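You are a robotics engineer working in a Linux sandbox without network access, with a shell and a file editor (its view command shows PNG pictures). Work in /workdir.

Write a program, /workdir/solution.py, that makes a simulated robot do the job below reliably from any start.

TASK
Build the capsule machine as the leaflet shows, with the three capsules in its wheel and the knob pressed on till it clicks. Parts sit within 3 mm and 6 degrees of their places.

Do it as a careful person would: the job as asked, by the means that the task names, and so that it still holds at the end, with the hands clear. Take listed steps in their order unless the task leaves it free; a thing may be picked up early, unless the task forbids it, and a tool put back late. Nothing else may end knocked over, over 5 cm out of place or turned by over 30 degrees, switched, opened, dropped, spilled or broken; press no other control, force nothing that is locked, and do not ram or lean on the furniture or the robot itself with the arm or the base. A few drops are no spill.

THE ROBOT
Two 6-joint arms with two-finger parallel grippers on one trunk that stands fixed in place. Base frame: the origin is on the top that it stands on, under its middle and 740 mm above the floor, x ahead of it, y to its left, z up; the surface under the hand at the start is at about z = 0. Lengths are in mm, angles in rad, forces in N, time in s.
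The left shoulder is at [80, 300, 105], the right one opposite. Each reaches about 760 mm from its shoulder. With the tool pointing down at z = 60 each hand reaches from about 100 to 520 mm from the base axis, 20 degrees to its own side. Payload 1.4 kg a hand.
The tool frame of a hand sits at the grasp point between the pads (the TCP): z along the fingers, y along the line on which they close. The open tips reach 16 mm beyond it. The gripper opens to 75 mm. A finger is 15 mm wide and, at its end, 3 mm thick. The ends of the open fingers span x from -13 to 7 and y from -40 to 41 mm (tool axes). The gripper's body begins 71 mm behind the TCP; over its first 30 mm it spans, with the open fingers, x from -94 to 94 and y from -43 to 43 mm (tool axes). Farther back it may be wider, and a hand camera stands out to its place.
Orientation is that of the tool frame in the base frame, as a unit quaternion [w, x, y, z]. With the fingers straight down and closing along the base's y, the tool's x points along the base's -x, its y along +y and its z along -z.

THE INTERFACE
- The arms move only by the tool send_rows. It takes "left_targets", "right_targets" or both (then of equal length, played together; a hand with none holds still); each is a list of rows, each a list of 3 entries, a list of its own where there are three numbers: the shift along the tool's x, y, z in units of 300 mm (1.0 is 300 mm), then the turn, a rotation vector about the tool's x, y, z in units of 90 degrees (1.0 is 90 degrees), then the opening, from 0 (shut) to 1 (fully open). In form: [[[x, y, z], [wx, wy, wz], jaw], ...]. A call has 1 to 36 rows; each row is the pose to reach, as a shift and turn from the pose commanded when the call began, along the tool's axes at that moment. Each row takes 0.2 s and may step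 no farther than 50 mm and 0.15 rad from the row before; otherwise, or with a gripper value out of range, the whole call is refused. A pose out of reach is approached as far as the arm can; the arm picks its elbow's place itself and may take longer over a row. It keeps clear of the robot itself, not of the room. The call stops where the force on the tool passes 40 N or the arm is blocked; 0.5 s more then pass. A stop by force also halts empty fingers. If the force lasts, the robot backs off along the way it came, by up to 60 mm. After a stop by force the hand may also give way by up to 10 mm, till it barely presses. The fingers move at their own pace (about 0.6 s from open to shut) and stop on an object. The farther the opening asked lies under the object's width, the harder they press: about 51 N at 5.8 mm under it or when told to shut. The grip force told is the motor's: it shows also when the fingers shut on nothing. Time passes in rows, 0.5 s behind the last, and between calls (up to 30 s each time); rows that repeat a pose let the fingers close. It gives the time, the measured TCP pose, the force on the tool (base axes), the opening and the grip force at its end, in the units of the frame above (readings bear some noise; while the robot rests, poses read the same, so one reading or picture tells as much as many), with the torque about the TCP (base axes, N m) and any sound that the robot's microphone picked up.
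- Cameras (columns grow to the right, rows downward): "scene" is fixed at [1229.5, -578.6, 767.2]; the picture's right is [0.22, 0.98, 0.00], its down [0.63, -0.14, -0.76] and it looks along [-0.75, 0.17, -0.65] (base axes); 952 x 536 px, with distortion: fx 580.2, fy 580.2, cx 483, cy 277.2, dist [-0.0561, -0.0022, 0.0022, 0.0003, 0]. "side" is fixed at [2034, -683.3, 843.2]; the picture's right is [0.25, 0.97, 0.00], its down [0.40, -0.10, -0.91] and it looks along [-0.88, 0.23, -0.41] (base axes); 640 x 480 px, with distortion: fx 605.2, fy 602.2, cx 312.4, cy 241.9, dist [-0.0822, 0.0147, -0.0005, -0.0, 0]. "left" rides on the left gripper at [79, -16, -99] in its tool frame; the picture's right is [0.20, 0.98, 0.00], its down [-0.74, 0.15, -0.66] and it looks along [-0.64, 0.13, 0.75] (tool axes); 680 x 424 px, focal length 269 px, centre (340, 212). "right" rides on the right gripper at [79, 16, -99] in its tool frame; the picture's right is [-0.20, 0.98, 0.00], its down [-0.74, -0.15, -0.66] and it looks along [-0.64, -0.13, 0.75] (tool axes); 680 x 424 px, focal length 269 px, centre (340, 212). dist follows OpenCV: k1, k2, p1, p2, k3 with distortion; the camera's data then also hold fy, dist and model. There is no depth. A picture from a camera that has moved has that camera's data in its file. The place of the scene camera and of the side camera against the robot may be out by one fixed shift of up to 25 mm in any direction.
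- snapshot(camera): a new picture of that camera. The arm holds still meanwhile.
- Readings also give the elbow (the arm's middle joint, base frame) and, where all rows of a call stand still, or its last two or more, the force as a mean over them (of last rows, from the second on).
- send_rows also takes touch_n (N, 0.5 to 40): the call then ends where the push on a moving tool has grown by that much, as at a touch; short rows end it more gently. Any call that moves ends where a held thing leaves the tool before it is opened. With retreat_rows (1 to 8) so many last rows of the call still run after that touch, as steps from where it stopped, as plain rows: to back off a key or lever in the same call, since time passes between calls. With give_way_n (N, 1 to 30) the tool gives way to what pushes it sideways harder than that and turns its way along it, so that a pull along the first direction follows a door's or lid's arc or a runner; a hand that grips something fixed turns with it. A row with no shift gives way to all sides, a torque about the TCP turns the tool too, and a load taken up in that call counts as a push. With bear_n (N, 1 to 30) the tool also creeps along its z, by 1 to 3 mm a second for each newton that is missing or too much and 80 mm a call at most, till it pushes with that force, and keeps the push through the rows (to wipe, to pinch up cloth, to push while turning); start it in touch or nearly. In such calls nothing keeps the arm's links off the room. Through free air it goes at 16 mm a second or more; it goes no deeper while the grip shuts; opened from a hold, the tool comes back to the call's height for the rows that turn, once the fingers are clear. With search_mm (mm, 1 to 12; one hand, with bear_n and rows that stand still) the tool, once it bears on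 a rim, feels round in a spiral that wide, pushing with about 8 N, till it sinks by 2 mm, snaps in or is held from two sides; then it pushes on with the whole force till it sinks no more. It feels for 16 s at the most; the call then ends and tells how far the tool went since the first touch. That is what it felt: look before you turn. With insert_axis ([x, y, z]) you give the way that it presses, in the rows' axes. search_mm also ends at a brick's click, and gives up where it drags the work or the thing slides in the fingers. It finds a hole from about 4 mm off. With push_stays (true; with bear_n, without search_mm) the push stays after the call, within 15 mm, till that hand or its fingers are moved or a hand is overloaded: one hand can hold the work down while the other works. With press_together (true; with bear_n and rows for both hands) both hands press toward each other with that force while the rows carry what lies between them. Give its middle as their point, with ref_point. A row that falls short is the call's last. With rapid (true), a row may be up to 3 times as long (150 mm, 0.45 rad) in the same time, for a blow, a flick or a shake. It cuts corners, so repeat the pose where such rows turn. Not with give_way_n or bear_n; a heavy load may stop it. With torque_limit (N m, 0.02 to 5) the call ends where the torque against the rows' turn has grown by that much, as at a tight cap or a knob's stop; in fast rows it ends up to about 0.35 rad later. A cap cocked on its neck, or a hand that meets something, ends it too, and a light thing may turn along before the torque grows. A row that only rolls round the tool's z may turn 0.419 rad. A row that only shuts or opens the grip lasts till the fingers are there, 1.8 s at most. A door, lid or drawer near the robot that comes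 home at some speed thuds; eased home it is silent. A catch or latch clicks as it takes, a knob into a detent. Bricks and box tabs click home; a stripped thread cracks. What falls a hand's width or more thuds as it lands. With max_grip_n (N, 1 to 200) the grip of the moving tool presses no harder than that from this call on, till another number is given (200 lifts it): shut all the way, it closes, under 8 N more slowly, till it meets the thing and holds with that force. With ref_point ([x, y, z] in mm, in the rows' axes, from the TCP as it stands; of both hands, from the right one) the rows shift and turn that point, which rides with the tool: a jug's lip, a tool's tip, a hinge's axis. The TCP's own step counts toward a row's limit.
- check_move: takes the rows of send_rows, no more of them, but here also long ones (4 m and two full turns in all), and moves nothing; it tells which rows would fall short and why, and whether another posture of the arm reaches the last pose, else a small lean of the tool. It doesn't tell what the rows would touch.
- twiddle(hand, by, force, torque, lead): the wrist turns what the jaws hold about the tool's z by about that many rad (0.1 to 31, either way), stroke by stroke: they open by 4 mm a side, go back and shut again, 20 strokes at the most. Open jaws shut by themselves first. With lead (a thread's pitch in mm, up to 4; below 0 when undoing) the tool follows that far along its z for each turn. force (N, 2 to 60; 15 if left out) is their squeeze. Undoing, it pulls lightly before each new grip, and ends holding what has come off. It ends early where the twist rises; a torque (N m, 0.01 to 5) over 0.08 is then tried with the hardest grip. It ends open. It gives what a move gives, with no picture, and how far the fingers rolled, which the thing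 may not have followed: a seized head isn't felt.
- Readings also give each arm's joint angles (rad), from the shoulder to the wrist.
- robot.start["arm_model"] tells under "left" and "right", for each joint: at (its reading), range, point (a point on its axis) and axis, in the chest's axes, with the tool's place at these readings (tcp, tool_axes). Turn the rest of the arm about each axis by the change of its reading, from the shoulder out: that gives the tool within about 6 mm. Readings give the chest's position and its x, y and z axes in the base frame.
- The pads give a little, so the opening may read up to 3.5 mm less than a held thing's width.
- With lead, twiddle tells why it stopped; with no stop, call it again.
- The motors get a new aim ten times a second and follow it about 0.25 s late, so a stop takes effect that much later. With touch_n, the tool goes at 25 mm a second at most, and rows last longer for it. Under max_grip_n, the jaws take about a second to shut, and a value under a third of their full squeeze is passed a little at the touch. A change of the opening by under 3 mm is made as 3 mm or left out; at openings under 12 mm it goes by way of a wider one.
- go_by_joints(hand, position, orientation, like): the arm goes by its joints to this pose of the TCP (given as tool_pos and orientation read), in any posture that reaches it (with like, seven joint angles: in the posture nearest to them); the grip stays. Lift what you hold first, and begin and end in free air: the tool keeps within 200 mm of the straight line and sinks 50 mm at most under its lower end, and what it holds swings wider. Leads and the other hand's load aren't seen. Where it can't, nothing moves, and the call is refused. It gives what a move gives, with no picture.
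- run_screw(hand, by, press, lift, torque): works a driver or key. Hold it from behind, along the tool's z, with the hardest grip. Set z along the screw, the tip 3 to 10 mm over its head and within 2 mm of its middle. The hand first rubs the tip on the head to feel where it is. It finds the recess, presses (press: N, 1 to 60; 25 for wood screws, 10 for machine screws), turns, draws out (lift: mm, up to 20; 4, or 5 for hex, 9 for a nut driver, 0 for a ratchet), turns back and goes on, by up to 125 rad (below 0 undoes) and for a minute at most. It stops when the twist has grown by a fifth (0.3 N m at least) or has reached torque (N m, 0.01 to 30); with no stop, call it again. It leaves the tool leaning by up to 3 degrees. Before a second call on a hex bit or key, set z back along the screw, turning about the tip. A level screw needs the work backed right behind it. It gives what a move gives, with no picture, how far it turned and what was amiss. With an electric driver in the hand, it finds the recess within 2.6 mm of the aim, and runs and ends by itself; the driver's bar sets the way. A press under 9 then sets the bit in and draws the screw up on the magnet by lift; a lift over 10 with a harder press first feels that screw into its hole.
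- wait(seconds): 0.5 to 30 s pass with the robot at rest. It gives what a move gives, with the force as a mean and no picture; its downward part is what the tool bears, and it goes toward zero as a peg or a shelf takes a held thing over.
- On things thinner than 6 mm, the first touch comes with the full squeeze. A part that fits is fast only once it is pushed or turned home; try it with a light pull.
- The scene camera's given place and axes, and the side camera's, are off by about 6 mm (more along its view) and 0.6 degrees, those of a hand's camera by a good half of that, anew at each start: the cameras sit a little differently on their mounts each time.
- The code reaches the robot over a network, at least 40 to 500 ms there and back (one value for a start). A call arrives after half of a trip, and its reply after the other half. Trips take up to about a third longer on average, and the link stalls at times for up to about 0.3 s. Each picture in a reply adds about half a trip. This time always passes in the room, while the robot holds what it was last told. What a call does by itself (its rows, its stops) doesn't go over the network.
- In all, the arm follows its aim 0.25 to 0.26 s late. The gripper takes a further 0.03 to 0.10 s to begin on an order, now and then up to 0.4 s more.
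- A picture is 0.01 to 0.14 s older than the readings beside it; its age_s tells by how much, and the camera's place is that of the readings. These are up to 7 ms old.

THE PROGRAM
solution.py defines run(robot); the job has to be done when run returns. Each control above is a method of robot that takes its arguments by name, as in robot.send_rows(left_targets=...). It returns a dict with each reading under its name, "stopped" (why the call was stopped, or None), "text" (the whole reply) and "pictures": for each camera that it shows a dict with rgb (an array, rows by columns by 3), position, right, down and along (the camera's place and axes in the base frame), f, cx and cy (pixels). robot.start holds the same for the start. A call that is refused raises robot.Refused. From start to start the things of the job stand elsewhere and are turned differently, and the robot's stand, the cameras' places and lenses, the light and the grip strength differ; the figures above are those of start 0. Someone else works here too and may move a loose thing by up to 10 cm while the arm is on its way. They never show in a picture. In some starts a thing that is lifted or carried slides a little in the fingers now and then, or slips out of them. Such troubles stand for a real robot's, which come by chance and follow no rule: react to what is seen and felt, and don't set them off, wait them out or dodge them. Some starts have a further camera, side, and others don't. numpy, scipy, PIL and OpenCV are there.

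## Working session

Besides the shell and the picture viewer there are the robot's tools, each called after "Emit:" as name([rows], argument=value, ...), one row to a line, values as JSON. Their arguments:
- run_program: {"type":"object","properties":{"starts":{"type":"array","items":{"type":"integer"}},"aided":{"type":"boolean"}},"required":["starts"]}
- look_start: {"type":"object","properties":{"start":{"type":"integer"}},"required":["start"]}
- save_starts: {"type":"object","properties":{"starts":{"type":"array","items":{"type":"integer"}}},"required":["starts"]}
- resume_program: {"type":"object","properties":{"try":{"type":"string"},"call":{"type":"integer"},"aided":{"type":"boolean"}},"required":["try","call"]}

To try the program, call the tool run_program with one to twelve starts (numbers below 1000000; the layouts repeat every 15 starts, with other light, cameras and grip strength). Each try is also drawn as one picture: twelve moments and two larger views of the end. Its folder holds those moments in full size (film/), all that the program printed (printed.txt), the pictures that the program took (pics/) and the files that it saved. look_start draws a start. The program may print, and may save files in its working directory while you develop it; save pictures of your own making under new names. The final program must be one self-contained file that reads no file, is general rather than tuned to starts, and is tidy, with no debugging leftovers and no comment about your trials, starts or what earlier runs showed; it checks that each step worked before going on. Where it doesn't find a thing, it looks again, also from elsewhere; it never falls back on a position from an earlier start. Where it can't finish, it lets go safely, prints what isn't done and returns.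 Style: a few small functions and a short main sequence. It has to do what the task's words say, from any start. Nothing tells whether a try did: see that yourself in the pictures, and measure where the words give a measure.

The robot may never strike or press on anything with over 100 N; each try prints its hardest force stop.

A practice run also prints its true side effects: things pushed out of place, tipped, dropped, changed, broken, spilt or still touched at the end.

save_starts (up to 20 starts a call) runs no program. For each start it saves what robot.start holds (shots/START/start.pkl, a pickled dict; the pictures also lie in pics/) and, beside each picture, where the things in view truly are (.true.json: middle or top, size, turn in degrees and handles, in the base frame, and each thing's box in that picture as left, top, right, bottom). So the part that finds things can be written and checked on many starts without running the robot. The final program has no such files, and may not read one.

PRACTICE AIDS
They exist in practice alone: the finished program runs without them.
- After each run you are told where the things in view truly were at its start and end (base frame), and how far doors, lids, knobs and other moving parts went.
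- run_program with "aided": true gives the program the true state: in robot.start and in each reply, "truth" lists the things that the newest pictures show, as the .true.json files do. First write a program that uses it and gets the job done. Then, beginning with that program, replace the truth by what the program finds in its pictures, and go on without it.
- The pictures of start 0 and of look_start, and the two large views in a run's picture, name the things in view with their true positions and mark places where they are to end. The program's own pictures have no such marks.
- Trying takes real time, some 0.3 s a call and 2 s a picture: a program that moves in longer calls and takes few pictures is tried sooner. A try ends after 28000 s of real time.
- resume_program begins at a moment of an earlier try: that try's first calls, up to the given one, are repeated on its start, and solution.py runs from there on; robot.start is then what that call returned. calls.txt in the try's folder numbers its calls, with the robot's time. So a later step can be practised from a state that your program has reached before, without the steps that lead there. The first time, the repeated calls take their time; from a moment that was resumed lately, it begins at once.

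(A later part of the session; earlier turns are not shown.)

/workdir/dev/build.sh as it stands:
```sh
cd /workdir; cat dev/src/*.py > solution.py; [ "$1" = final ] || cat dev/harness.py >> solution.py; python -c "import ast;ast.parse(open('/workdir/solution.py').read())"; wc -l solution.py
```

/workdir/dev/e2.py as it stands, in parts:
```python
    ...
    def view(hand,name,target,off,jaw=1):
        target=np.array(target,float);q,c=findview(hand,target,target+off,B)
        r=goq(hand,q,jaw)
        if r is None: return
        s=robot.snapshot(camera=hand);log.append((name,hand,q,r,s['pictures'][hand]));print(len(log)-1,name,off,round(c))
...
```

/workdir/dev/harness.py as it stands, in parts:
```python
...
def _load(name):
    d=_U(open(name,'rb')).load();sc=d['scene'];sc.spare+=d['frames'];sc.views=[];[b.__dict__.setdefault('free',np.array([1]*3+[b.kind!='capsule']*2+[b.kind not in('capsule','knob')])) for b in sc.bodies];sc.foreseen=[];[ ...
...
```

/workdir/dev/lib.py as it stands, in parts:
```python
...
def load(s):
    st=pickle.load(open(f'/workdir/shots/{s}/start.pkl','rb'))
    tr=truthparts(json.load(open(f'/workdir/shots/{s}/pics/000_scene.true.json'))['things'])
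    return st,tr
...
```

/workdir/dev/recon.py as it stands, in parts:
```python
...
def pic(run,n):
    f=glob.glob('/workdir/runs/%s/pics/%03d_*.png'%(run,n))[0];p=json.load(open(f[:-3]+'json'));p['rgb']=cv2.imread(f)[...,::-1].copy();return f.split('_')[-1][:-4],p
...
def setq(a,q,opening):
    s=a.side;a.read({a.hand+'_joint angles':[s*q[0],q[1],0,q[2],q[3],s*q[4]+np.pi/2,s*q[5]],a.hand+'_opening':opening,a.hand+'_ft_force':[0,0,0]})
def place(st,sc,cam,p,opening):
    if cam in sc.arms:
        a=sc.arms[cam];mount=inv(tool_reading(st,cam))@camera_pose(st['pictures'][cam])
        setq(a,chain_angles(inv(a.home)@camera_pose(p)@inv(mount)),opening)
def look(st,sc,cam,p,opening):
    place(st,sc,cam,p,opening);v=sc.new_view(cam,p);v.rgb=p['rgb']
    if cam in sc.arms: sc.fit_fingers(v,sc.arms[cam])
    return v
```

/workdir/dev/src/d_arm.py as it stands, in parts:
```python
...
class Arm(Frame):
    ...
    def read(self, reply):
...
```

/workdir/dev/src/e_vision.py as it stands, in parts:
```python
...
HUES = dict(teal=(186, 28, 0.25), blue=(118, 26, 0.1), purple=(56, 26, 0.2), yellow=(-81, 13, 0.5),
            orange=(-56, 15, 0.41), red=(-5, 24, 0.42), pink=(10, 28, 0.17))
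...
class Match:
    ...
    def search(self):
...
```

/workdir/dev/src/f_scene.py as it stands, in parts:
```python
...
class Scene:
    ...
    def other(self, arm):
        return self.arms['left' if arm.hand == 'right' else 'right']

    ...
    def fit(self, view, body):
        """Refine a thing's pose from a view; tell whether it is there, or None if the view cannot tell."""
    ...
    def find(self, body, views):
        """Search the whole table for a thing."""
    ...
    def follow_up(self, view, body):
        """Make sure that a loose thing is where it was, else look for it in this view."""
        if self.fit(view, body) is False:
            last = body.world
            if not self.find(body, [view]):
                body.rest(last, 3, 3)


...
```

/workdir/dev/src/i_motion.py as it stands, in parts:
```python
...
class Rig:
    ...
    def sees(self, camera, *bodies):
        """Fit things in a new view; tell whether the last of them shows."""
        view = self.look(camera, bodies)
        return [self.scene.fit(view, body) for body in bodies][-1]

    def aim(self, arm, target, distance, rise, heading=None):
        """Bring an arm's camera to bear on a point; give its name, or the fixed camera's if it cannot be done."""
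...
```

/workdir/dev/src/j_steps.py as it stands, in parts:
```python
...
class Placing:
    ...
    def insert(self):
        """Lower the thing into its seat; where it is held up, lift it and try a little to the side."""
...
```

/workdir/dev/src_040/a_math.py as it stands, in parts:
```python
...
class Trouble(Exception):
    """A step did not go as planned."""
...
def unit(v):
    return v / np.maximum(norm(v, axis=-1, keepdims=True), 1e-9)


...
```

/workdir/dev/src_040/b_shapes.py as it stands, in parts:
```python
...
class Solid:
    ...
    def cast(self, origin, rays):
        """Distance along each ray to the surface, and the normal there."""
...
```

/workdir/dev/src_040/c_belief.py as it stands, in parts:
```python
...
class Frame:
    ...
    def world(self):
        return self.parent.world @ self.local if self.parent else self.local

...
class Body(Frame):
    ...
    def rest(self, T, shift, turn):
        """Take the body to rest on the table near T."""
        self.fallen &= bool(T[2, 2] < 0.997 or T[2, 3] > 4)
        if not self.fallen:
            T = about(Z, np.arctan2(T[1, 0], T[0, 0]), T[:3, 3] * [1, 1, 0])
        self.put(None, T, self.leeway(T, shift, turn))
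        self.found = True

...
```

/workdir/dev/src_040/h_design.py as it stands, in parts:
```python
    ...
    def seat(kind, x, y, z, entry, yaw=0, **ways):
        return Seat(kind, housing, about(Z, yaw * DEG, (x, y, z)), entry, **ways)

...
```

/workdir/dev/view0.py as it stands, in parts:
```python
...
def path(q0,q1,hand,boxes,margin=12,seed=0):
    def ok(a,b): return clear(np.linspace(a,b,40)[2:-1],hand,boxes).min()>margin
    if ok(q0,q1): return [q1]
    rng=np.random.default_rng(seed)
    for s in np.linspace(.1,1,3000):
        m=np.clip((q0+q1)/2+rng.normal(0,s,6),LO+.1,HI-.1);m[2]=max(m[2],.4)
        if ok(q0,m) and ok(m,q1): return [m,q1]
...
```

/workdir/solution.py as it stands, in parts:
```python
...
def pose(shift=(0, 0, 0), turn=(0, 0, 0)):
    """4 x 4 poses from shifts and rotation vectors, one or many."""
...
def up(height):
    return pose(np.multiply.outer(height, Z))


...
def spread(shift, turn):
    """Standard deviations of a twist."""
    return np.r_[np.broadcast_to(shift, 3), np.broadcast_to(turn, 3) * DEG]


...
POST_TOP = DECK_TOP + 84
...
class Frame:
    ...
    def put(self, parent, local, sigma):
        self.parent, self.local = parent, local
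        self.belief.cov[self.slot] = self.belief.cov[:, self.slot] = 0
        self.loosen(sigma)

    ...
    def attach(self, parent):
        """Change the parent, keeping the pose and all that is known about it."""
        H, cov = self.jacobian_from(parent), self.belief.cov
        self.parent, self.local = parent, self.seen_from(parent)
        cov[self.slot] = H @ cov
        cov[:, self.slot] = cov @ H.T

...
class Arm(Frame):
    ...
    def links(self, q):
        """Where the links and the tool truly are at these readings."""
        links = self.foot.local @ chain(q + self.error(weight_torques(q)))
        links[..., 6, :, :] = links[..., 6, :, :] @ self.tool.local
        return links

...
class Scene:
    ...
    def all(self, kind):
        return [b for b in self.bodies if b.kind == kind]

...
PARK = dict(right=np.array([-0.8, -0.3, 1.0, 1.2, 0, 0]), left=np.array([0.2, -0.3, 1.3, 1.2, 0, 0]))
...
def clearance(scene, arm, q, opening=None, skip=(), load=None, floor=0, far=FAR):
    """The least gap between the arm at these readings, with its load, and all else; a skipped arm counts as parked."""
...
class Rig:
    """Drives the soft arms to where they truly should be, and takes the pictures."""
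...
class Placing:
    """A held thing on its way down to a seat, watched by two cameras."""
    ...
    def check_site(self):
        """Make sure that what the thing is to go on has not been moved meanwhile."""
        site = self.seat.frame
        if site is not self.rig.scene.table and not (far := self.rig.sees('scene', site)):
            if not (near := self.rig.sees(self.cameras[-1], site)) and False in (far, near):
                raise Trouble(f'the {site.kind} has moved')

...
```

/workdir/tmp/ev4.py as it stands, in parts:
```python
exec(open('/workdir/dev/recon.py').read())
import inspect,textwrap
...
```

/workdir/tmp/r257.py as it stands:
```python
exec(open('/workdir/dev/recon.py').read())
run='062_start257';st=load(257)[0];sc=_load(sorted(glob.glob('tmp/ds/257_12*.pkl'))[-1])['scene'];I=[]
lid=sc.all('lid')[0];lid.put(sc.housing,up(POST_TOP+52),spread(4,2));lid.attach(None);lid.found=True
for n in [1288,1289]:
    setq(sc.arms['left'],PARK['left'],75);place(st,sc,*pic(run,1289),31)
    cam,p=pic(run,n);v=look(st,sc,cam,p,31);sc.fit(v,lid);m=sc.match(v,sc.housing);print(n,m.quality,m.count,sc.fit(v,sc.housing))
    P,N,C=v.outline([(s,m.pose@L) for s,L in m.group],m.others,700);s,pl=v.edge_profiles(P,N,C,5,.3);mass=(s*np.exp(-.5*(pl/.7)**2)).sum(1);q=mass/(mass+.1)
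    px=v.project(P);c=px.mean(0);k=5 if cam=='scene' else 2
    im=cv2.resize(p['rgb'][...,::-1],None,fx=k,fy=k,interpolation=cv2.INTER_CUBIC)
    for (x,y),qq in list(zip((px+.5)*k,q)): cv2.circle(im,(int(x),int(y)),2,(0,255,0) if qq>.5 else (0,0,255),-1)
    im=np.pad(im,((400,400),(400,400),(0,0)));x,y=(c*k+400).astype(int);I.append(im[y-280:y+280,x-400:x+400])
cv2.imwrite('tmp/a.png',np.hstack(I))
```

```bash
cd /workdir; python - <<'E'
import sys;sys.path.insert(0,'dev');from ed import sub
sub('e','''        upward = self.frame.world[2, :3]
''','''        keep &= glass | ~(behind_glass(points, targets) & np.isin(colour[1:].astype(str), [*HUES, 'white']).any(0))
        upward = self.frame.world[2, :3]
''')
sub('e','''class Match:
''','''def behind_glass(points, things):
    """Which points are seen through a pane, and so not in their own colours."""
    return np.any([shape.solids[0].cast(inv(T)[:3, 3], unit(points) @ T[:3, :3])[0] < norm(points, axis=1) - 2
                   for shape, T in things if shape.colour == 'glass'], 0)


class Match:
''')
sub('f',"faint = body.kind in ('post', 'pane') and","faint = body.kind in ('post', 'pane', 'housing') and")
sub('f','''        """Make sure that a loose thing is where it was, else look for it in this view."""
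        if self.fit(view, body) is False:
            last = body.world
            if not self.find(body, [view]):
                body.rest(last, 3, 3)
''','''        """Tell whether a loose thing shows where it was; if it is gone, look for it in this view."""
        shows, last = self.fit(view, body), body.world
        if shows is False and not self.find(body, [view]):
            body.rest(last, 3, 3)
        return shows
''')
sub('j','''        """Make sure that what the thing is to go on has not been moved meanwhile."""
        site = self.seat.frame
        if site is not self.rig.scene.table and not (far := self.rig.sees('scene', site)):
            if not (near := self.rig.sees(self.cameras[-1], site)) and False in (far, near):
                raise Trouble(f'the {site.kind} has moved')
''','''        """Make sure that what the thing is to go on has not been moved; in doubt, the other hand looks from afar."""
        rig, scene, site = self.rig, self.rig.scene, self.seat.frame
        if site is scene.table or (far := rig.sees('scene', site)):
            return
        if (near := rig.sees(self.cameras[-1], site)) or False not in (far, near):
            return
        if len(self.cameras) == 1:
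            camera = rig.aim(scene.other(self.arm), site.world[:3, 3], 380, 45)
            if scene.follow_up(rig.look(camera, [site]), site):
                return
        raise Trouble(f'the {site.kind} has moved')
''')
E
grep -n "'white'\|'snow'" dev/src/b_shapes.py; python tmp/r257.py; for s in 256 260 261 262 263 264 265 266; do ls runs/062_start$s/film | tail -3 | tr '\n' ' '; done; cat tmp/check.py | head -40
```

```text
149:    return Shape(('snow', face), obstacle=steps)
159:    capsule=Shape(('white', lathe([(16 * np.sin(a), 15 - 16 * np.cos(a)) for a in np.linspace(0.35, 3, 12)]))),
1288 0.5602043 73 True
1289 0.60133517 43 True
09_1434s.png 10_1582s.png 11_1636s.png 09_1583s.png 10_1741s.png 11_1854s.png 09_1385s.png 10_1566s.png 11_1618s.png 09_1539s.png 10_1620s.png 11_1738s.png 09_1532s.png 10_1615s.png 11_1729s.png 09_1521s.png 10_1658s.png 11_1715s.png 09_1529s.png 10_1664s.png 11_1761s.png 09_1524s.png 10_1638s.png 11_1726s.png import numpy as np
# housing, ramp, cup, deck, wheel, 3 capsules, then post, pane alternating (x y z yaw)
D={210:"387 -268 54 128;399 -259 30 129;448 -221 20 128;364 -286 86 128;364 -287 139 -51;344 -318 95 0;333 -267 95 0;385 -312 95 0;375 -191 127 128;418 -245 122 128;353 -382 127 -52;311 -329 122 128;269 -276 127 39;322 -232 122 -142;460 -298 127 128;406 -339 122 -142",
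211:"354 -309 54 -48;344 -319 30 -48;297 -360 20 -48;377 -290 86 -48;377 -291 139 -139;400 -316 95 0;401 -267 95 0;351 -266 95 0;281 -284 127 131;422 -340 122 -139;382 -193 127 42;428 -245 122 132;371 -385 127 43;331 -239 122 -138;473 -295 127 132;326 -335 122 132",
212:"386 -255 54 133;397 -246 30 133;443 -203 20 133;364 -275 86 133;364 -276 139 43;336 -256 96 0;339 -298 95 0;386 -299 95 0;368 -179 127 133;415 -230 122 133;461 -280 127 133;411 -325 122 -138;268 -272 127 133;319 -225 122 -138;360 -372 127 46;314 -322 122 133",
214:"404 -261 54 136;414 -251 30 136;457 -206 20 136;383 -283 86 136;383 -283 139 -44;353 -262 96 0;361 -307 95 0;407 -306 95 0;386 -379 127 50;432 -330 122 -134;480 -281 127 -42;430 -234 122 136;287 -285 127 46;335 -236 122 -134;381 -187 127 140;336 -332 122 136",
215:"410 -244 54 129;421 -235 30 129;470 -196 20 129;387 -264 86 129;387 -264 139 130;407 -290 95 0;368 -292 94 0;358 -245 95 0;377 -359 127 -54;429 -317 122 -141;397 -168 127 127;343 -211 122 -141;291 -254 127 129;334 -306 122 130;483 -273 127 129;440 -221 122 -51",
216:"408 -230 54 140;418 -220 30 139;458 -172 20 140;389 -253 86 140;389 -253 139 -40;414 -274 95 0;369 -222 95 0;367 -280 95 0;381 -157 127 140;433 -201 122 139;293 -261 127 49;440 -298 122 -131;396 -349 127 -37;345 -305 122 139;484 -245 127 52;337 -209 122 -130",
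217:"383 -247 54 141;391 -236 30 141;432 -188 20 141;363 -270 86 141;364 -271 139 -40;335 -290 95 0;337 -249 95 0;383 -303 95 0;268 -279 127 49;417 -313 122 -130;355 -174 127 51;312 -227 122 -130;460 -261 127 51;407 -217 122 140;373 -366 127 51;321 -323 122 -39",
218:"304 -184 54 130;315 -175 30 130;363 -135 20 130;281 -204 86 130;281 -204 139 129;255 -176 95 0;302 -228 95 0;255 -226 95 0;377 -212 127 130;333 -160 122 130;185 -194 127 130;229 -247 122 -50;290 -107 127 130;238 -150 122 39;272 -299 127 130;325 -255 122 39",
219:"308 -291 54 133;318 -281 30 134;364 -239 20 134;286 -312 86 133;287 -312 139 134;259 -336 95 0;270 -278 94 0;308 -336 95 0;284 -408 127 -47;239 -262 122 44;190 -309 127 45;336 -266 122 133;382 -315 127 133;237 -359 122 -47;289 -216 127 43;333 -361 122 44",
220:"380 -266 54 136;390 -255 30 135;434 -212 20 136;359 -287 86 136;359 -288 139 -136;335 -312 95 0;385 -305 95 0;334 -263 95 0;360 -383 127 46;407 -335 122 45;455 -287 127 -44;407 -239 122 -45;263 -288 127 45;310 -241 122 45;358 -191 127 137;312 -336 122 -44"}
W=lambda a,p:abs((a+p/2)%p-p/2)
for s,t in D.items():
    A=np.array([[float(v) for v in r.split()] for r in t.split(';')]);a=np.radians(A[0,3])
    R=np.array([[np.cos(a),-np.sin(a)],[np.sin(a),np.cos(a)]]);L=(A[:,:2]-A[0,:2])@R-[0,30];y=A[:,3]-A[0,3]
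    def e(idx,places,p):
        d=np.linalg.norm(L[idx][:,None]-np.array(places),axis=2);assert len(set(d.argmin(1)))==len(idx)
        return '%.1fmm/%d°'%(d.min(1).max(),W(y[idx],p).max() if p else 0)
    print(s,'ramp',e([1],[(0,-44.7)],360),'cup',e([2],[(0,-107)],360),'deck',e([3],[(0,0)],360),'wheel',e([4],[(0,0)],90),
      'posts',e([8,10,12,14],[(68,68),(68,-68),(-68,68),(-68,-68)],90),'panes',e([9,11,13,15],[(68,0),(0,-68),(-68,0),(0,68)],90),
      'capsules',L[5:8].round().astype(int).tolist())
```

```bash
cd /workdir; cat > tmp/pc2.py <<'E'
import glob,re,collections,numpy as np
np.set_printoptions(precision=2,suppress=True,linewidth=170)
C=collections.defaultdict(list);P=collections.defaultdict(list);odd=[];T=collections.Counter()
for f in sorted(glob.glob('runs/03[5-9]*/log.txt')+glob.glob('runs/040*/log.txt')):
    L=open(f).read().split('\n');cam=''
    for i,l in enumerate(L):
        if '] view' in l: cam=l.split()[-1][0]
        if 'TROUBLE' in l: T[l.split('TROUBLE ')[1][:42]]+=1
        r=re.search(r'fit v\d+ ([a-z]+)\d? (\w+) q(\S+) n(\d+)',l)
        if r and int(r[4])>=20: P[r[1],cam].append((float(r[3]),r[2]=='True'))
        if ' RELEASE ' in l:
            kind=l.split('RELEASE ')[1].split()[0];s=[]
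            for m in L[i+1:]:
                if 'ADVANCE' in m or 'END' in m: break
                r=re.search(r'fit v\d+ %s\d? (\w+) q(\S+) n(\d+)'%kind,m)
                if r: s.append((r[1][0],float(r[2]),int(r[3])))
            if s: C[kind].append(s[-1][1])
            if len(s)>2: odd.append((f[5:17],kind,' '.join('%s%.2f/%d'%x for x in s)))
for k,v in C.items(): print('confirm',k,len(v),np.quantile(v,[0,.1,.5]))
for o in odd: print(*o)
for k in sorted({k for k,_ in P}): print('%-8s'%k,' | '.join('%s n%4d %s ok%.2f'%(c,len(P[k,c]),np.quantile(np.array(P[k,c])[:,0],[.1,.5]),np.array(P[k,c])[:,1].mean()) for c in 'srl' if (k,c) in P))
print(T.most_common())
E
python tmp/pc2.py
python - <<'E'
import cv2,glob,numpy as np
I=[]
for s in (256,260,261,262,263,264,265,266):
    fs=sorted(glob.glob('/workdir/runs/062_start%d/pics/*_right.png'%s),key=lambda f:int(f.split('/')[-1].split('_')[0]))
    a=cv2.resize(cv2.imread(fs[-1]),(400,250));b=cv2.resize(cv2.imread(sorted(glob.glob('/workdir/runs/062_start%d/film/*'%s))[-1]),(444,250),interpolation=cv2.INTER_AREA);cv2.putText(a,str(s),(4,18),0,.6,(0,0,255),2);I.append(np.hstack([a,b]))
cv2.imwrite('/workdir/tmp/a.png',np.vstack([np.hstack(I[i:i+2]) for i in range(0,8,2)]))
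E
```

```text
confirm pane 84 [0.47 0.57 0.74]
confirm cup 30 [0.65 0.68 0.76]
confirm ramp 33 [0.61 0.69 0.75]
confirm deck 20 [0.62 0.66 0.73]
confirm wheel 35 [0.67 0.72 0.78]
confirm capsule 57 [0.57 0.72 0.84]
confirm post 80 [0.7  0.74 0.79]
confirm lid 17 [0.78 0.78 0.8 ]
confirm knob 17 [0.67 0.7  0.72]
035_start173 pane T0.61/89 T0.81/101 T0.81/116 T0.83/131 T0.82/150 T0.78/122 T0.82/111 T0.27/82 T0.38/100 T0.66/148 T0.81/116 T0.27/79 T0.83/114 T0.67/139 T0.78/112 T0.65/87 T0.81/112 T0.66/138 T0.84/53 T0.63/79 T0.87/54 T0.74/89 T0.75/101 T0.75/112 T0.75/121 T0.87/120 T0.82/125 T0.17/64 T0.78/127 T0.69/143 T0.78/128 T0.68/145 T0.79/128 T0.77/140 T0.88/127 T0.68/143 T0.86/127 T0.68/142 T0.88/127 T0.76/142 T0.88/127 T0.68/142 T0.82/127 T0.77/143 T0.88/128 T0.68/145 T0.88/128 T0.69/142 T0.84/127 T0.75/139 T0.83/127 T0.67/140 T0.82/126 T0.67/145 T0.84/127 T0.67/145 T0.87/128 T0.67/144 T0.78/128 T0.77/141 T0.78/127 T0.71/141 T0.87/127 T0.67/143 T0.85/127 T0.68/141 T0.84/127 T0.76/139 T0.87/127 T0.68/41 T0.88/128 T0.75/39 T0.83/128 T0.64/48 T0.83/128 T0.63/47 T0.88/127 T0.76/38 T0.88/127 T0.77/39 T0.83/126 T0.76/39 T0.82/129 T0.73/38 T0.81/126 T0.74/37 T0.87/128 T0.42/29 T0.88/66 T0.72/20 T0.74/90 T0.84/104 T0.84/115 T0.85/133 T0.82/149 T0.74/109 T0.68/114 T0.49/49 T0.83/117 T0.74/122 T0.86/56 T0.55/26 T0.88/51 T0.77/90 T0.76/100 T0.75/111 T0.75/121 T0.80/125 T0.87/127 T0.71/127 T0.83/124 T0.72/127 T0.84/57 T0.34/75 T0.82/92 T0.74/88 T0.79/100 T0.81/111 T0.80/122 T0.78/119 T0.81/127 T0.72/38 T0.80/125 T0.62/50 T0.88/69 T0.66/26 T0.74/90
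035_start173 pane T0.87/54 T0.74/89 T0.75/101 T0.75/112 T0.75/121 T0.87/120 T0.82/125 T0.17/64 T0.78/127 T0.69/143 T0.78/128 T0.68/145 T0.79/128 T0.77/140 T0.88/127 T0.68/143 T0.86/127 T0.68/142 T0.88/127 T0.76/142 T0.88/127 T0.68/142 T0.82/127 T0.77/143 T0.88/128 T0.68/145 T0.88/128 T0.69/142 T0.84/127 T0.75/139 T0.83/127 T0.67/140 T0.82/126 T0.67/145 T0.84/127 T0.67/145 T0.87/128 T0.67/144 T0.78/128 T0.77/141 T0.78/127 T0.71/141 T0.87/127 T0.67/143 T0.85/127 T0.68/141 T0.84/127 T0.76/139 T0.87/127 T0.68/41 T0.88/128 T0.75/39 T0.83/128 T0.64/48 T0.83/128 T0.63/47 T0.88/127 T0.76/38 T0.88/127 T0.77/39 T0.83/126 T0.76/39 T0.82/129 T0.73/38 T0.81/126 T0.74/37 T0.87/128 T0.42/29 T0.88/66 T0.72/20 T0.74/90 T0.84/104 T0.84/115 T0.85/133 T0.82/149 T0.74/109 T0.68/114 T0.49/49 T0.83/117 T0.74/122 T0.86/56 T0.55/26 T0.88/51 T0.77/90 T0.76/100 T0.75/111 T0.75/121 T0.80/125 T0.87/127 T0.71/127 T0.83/124 T0.72/127 T0.84/57 T0.34/75 T0.82/92 T0.74/88 T0.79/100 T0.81/111 T0.80/122 T0.78/119 T0.81/127 T0.72/38 T0.80/125 T0.62/50 T0.88/69 T0.66/26 T0.74/90
035_start173 pane T0.74/90 T0.84/104 T0.84/115 T0.85/133 T0.82/149 T0.74/109 T0.68/114 T0.49/49 T0.83/117 T0.74/122 T0.86/56 T0.55/26 T0.88/51 T0.77/90 T0.76/100 T0.75/111 T0.75/121 T0.80/125 T0.87/127 T0.71/127 T0.83/124 T0.72/127 T0.84/57 T0.34/75 T0.82/92 T0.74/88 T0.79/100 T0.81/111 T0.80/122 T0.78/119 T0.81/127 T0.72/38 T0.80/125 T0.62/50 T0.88/69 T0.66/26 T0.74/90
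035_start173 pane T0.88/51 T0.77/90 T0.76/100 T0.75/111 T0.75/121 T0.80/125 T0.87/127 T0.71/127 T0.83/124 T0.72/127 T0.84/57 T0.34/75 T0.82/92 T0.74/88 T0.79/100 T0.81/111 T0.80/122 T0.78/119 T0.81/127 T0.72/38 T0.80/125 T0.62/50 T0.88/69 T0.66/26 T0.74/90
035_start173 pane T0.82/92 T0.74/88 T0.79/100 T0.81/111 T0.80/122 T0.78/119 T0.81/127 T0.72/38 T0.80/125 T0.62/50 T0.88/69 T0.66/26 T0.74/90
036_start200 capsule F0.38/44 N0.00/9 F0.35/57 F0.34/37 T0.75/41
036_start203 cup T0.69/229 T0.71/214 T0.80/230 T0.84/214 T0.83/299
036_start203 capsule F0.39/39 N0.38/16 T0.74/59
036_start205 pane N0.47/107 N0.47/102 T0.52/96
040_start221 pane N0.48/62 F0.06/47 N0.20/38 T0.85/40 T0.75/48
040_start234 pane T0.52/105 F0.31/32 T0.81/20
capsule  s n 889 [0.71 0.8 ] ok1.00 | r n 444 [0.73 0.81] ok0.99 | l n 123 [0.65 0.76] ok1.00
cup      s n  65 [0.64 0.75] ok0.98 | r n 303 [0.42 0.74] ok1.00 | l n 103 [0.34 0.66] ok0.92
deck     s n 186 [0.64 0.69] ok1.00 | r n 287 [0.63 0.73] ok0.99 | l n 113 [0.44 0.7 ] ok0.89
housing  s n2122 [0.58 0.64] ok1.00 | r n1964 [0.52 0.65] ok0.92 | l n1393 [0.53 0.64] ok0.95
knob     s n1016 [0.69 0.76] ok0.98 | r n 787 [0.49 0.77] ok0.89 | l n 149 [0.5  0.72] ok0.88
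leaflet  s n 505 [0.7  0.85] ok1.00
lid      s n2008 [0.69 0.77] ok1.00 | r n2024 [0.66 0.81] ok0.98 | l n1063 [0.69 0.81] ok0.98
pane     s n  15 [0.62 0.72] ok1.00 | r n 856 [0.49 0.75] ok0.98 | l n 393 [0.24 0.71] ok0.95
post     s n 161 [0.66 0.73] ok0.98 | r n 698 [0.72 0.78] ok1.00 | l n 321 [0.71 0.8 ] ok1.00
rack     s n  74 [0.7  0.75] ok1.00 | r n 397 [0.67 0.75] ok1.00 | l n  74 [0.65 0.7 ] ok1.00
ramp     s n 103 [0.67 0.74] ok1.00 | r n 402 [0.71 0.79] ok1.00 | l n 112 [0.26 0.63] ok0.78
wheel    s n 414 [0.71 0.75] ok1.00 | r n 674 [0.68 0.76] ok1.00 | l n 121 [0.72 0.78] ok0.99
[('no place to look from for the right arm', 25), ('out of reach for the right arm', 24), ('no clear way for the right arm', 7), ('no grip brings the post to its place', 6), ('not found: pane', 5), ('dropped cup', 4), ('dropped ramp', 4), ('no grip brings the ramp to its place', 4), ('the wheel has moved', 4), ('dropped post', 4), ('the right hand has lost its load', 3), ('dropped deck', 3), ('dropped wheel', 3), ('dropped capsule', 3), ('no place to look from for the left arm', 2), ('the cup has swung in the fingers', 2), ('the post has moved', 2), ('the pane does not go in', 1), ('the knob is not where it was', 1), ('the cup does not sit in its place', 1), ('the right arm is held up F[ 3.  1. -9.] dq', 1), ('the wheel is not where it was', 1), ('the cup is not where it was', 1), ('the left arm is held up F[-4.  3. 16.] dq[', 1), ('dropped lid', 1), ('dropped knob', 1), ('the right arm is held up F[-3.  2. -1.] dq', 1)]
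```

View /workdir/tmp/a.png

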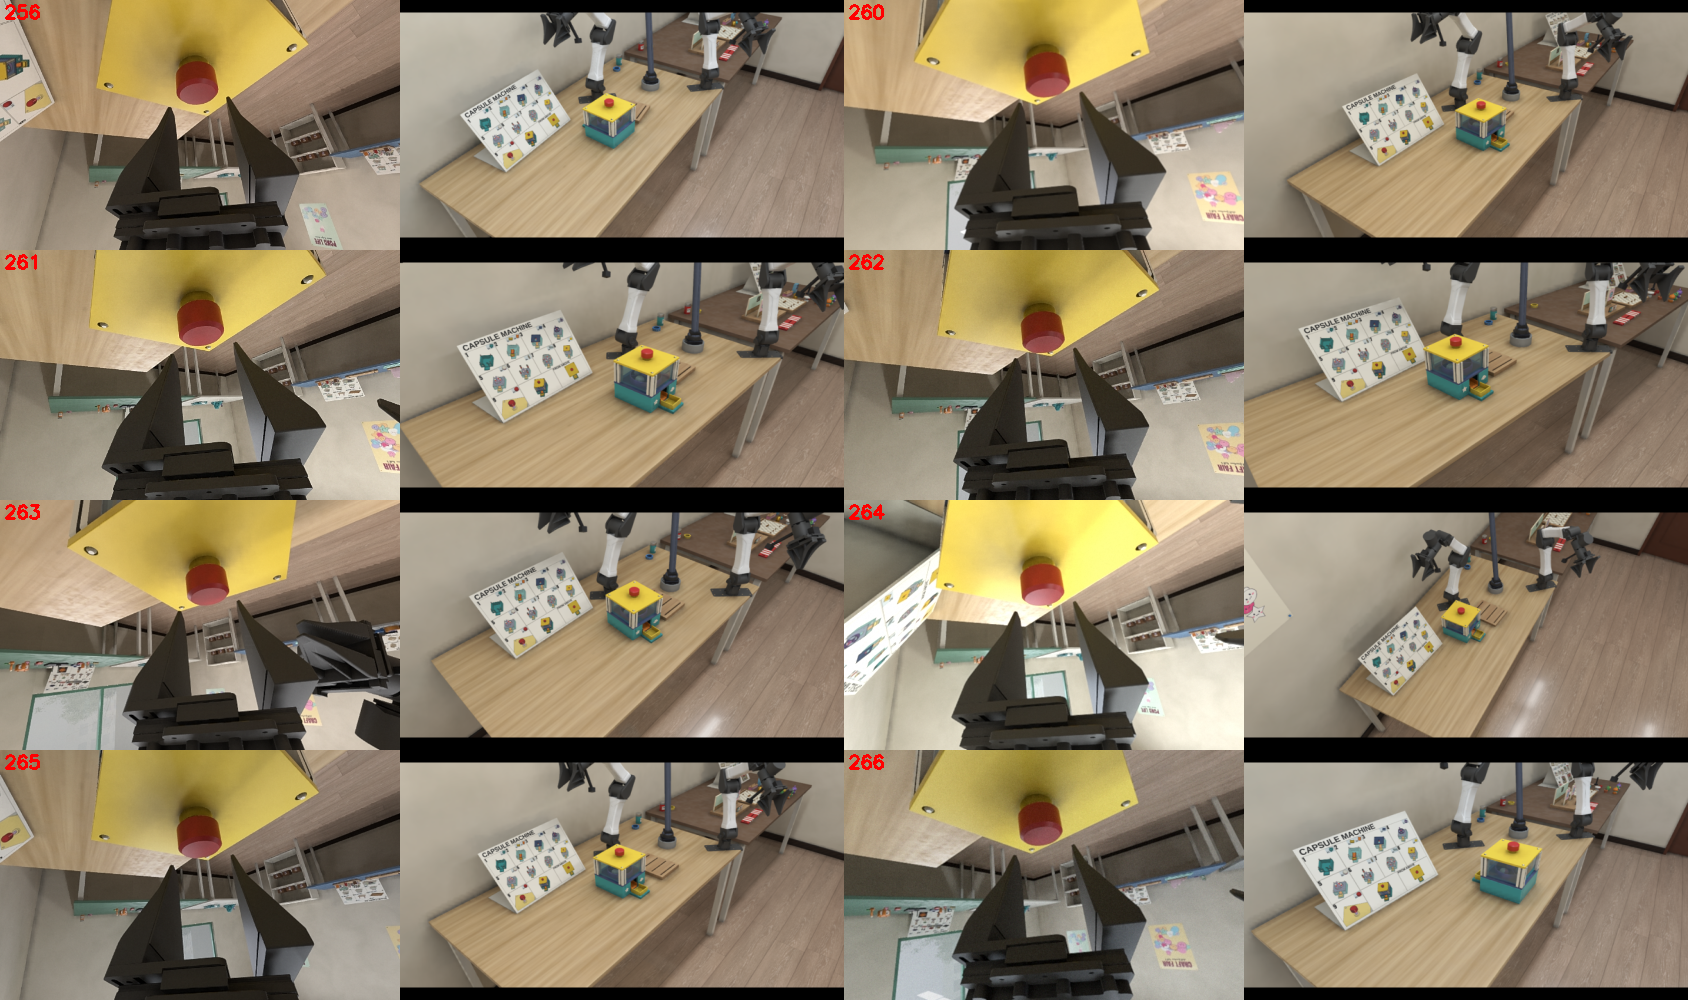

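```bash
cd /workdir; cat > tmp/t3.py <<'E'
exec(open('/workdir/dev/recon.py').read())
run='062_start257';st=load(257)[0];sc=_load(sorted(glob.glob('tmp/ds/257_12*.pkl'))[-1])['scene']
setq(sc.arms['left'],PARK['left'],75);place(st,sc,*pic(run,1289),31)
lid=sc.all('lid')[0];lid.put(sc.housing,up(POST_TOP+52),spread(4,2));arm=sc.arms['right'];lid.attach(arm.tool);lid.found=True;arm.held=lid
sc.all('knob')[0].rest(pose((200,-330,0)),1,1);sc.all('leaflet')[0].rest(pose((200,-900,0)),1,1)
rig=Rig.__new__(Rig);rig.scene,rig.clicks=sc,0
p=Placing(rig,arm,sc.steps[7][0],sc.steps[7][0].place)
rig.sees=lambda *a:False
def follow(a,path,*k): print('left eye from housing',(inv(sc.housing.world)@a.links(path[-1])[6]@a.eye.local)[:3,3].round(),'gap',clearance(sc,a,path,far=200).min().round())
rig.follow=follow
for _ in range(4): rig.aim(sc.arms['left'],sc.housing.world[:3,3],380,45)
class R:
    def snapshot(s,camera): c,pp=pic(run,1250);place(st,sc,c,pp,75);return dict(pictures={camera:pp})
rig.robot=R();lid.found=False;print(p.check_site())
E
python tmp/t3.py && bash dev/build.sh final && cp solution.py dev/solution_063.py && python -c "import solution" && awk 'length>125' solution.py | wc -l; rm -rf __pycache__; for s in 256 260 261 262 265 266; do rm -rf runs/062_start$s/pics; done
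```

```text
left eye from housing [253. -58. 275.] gap 65.0
left eye from housing [276. -21. 302.] gap 58.0
left eye from housing [273.   1. 256.] gap 65.0
left eye from housing [284.  76. 237.] gap 57.0
left eye from housing [ 229. -144.  280.] gap 68.0
None
2223 solution.py
0
```

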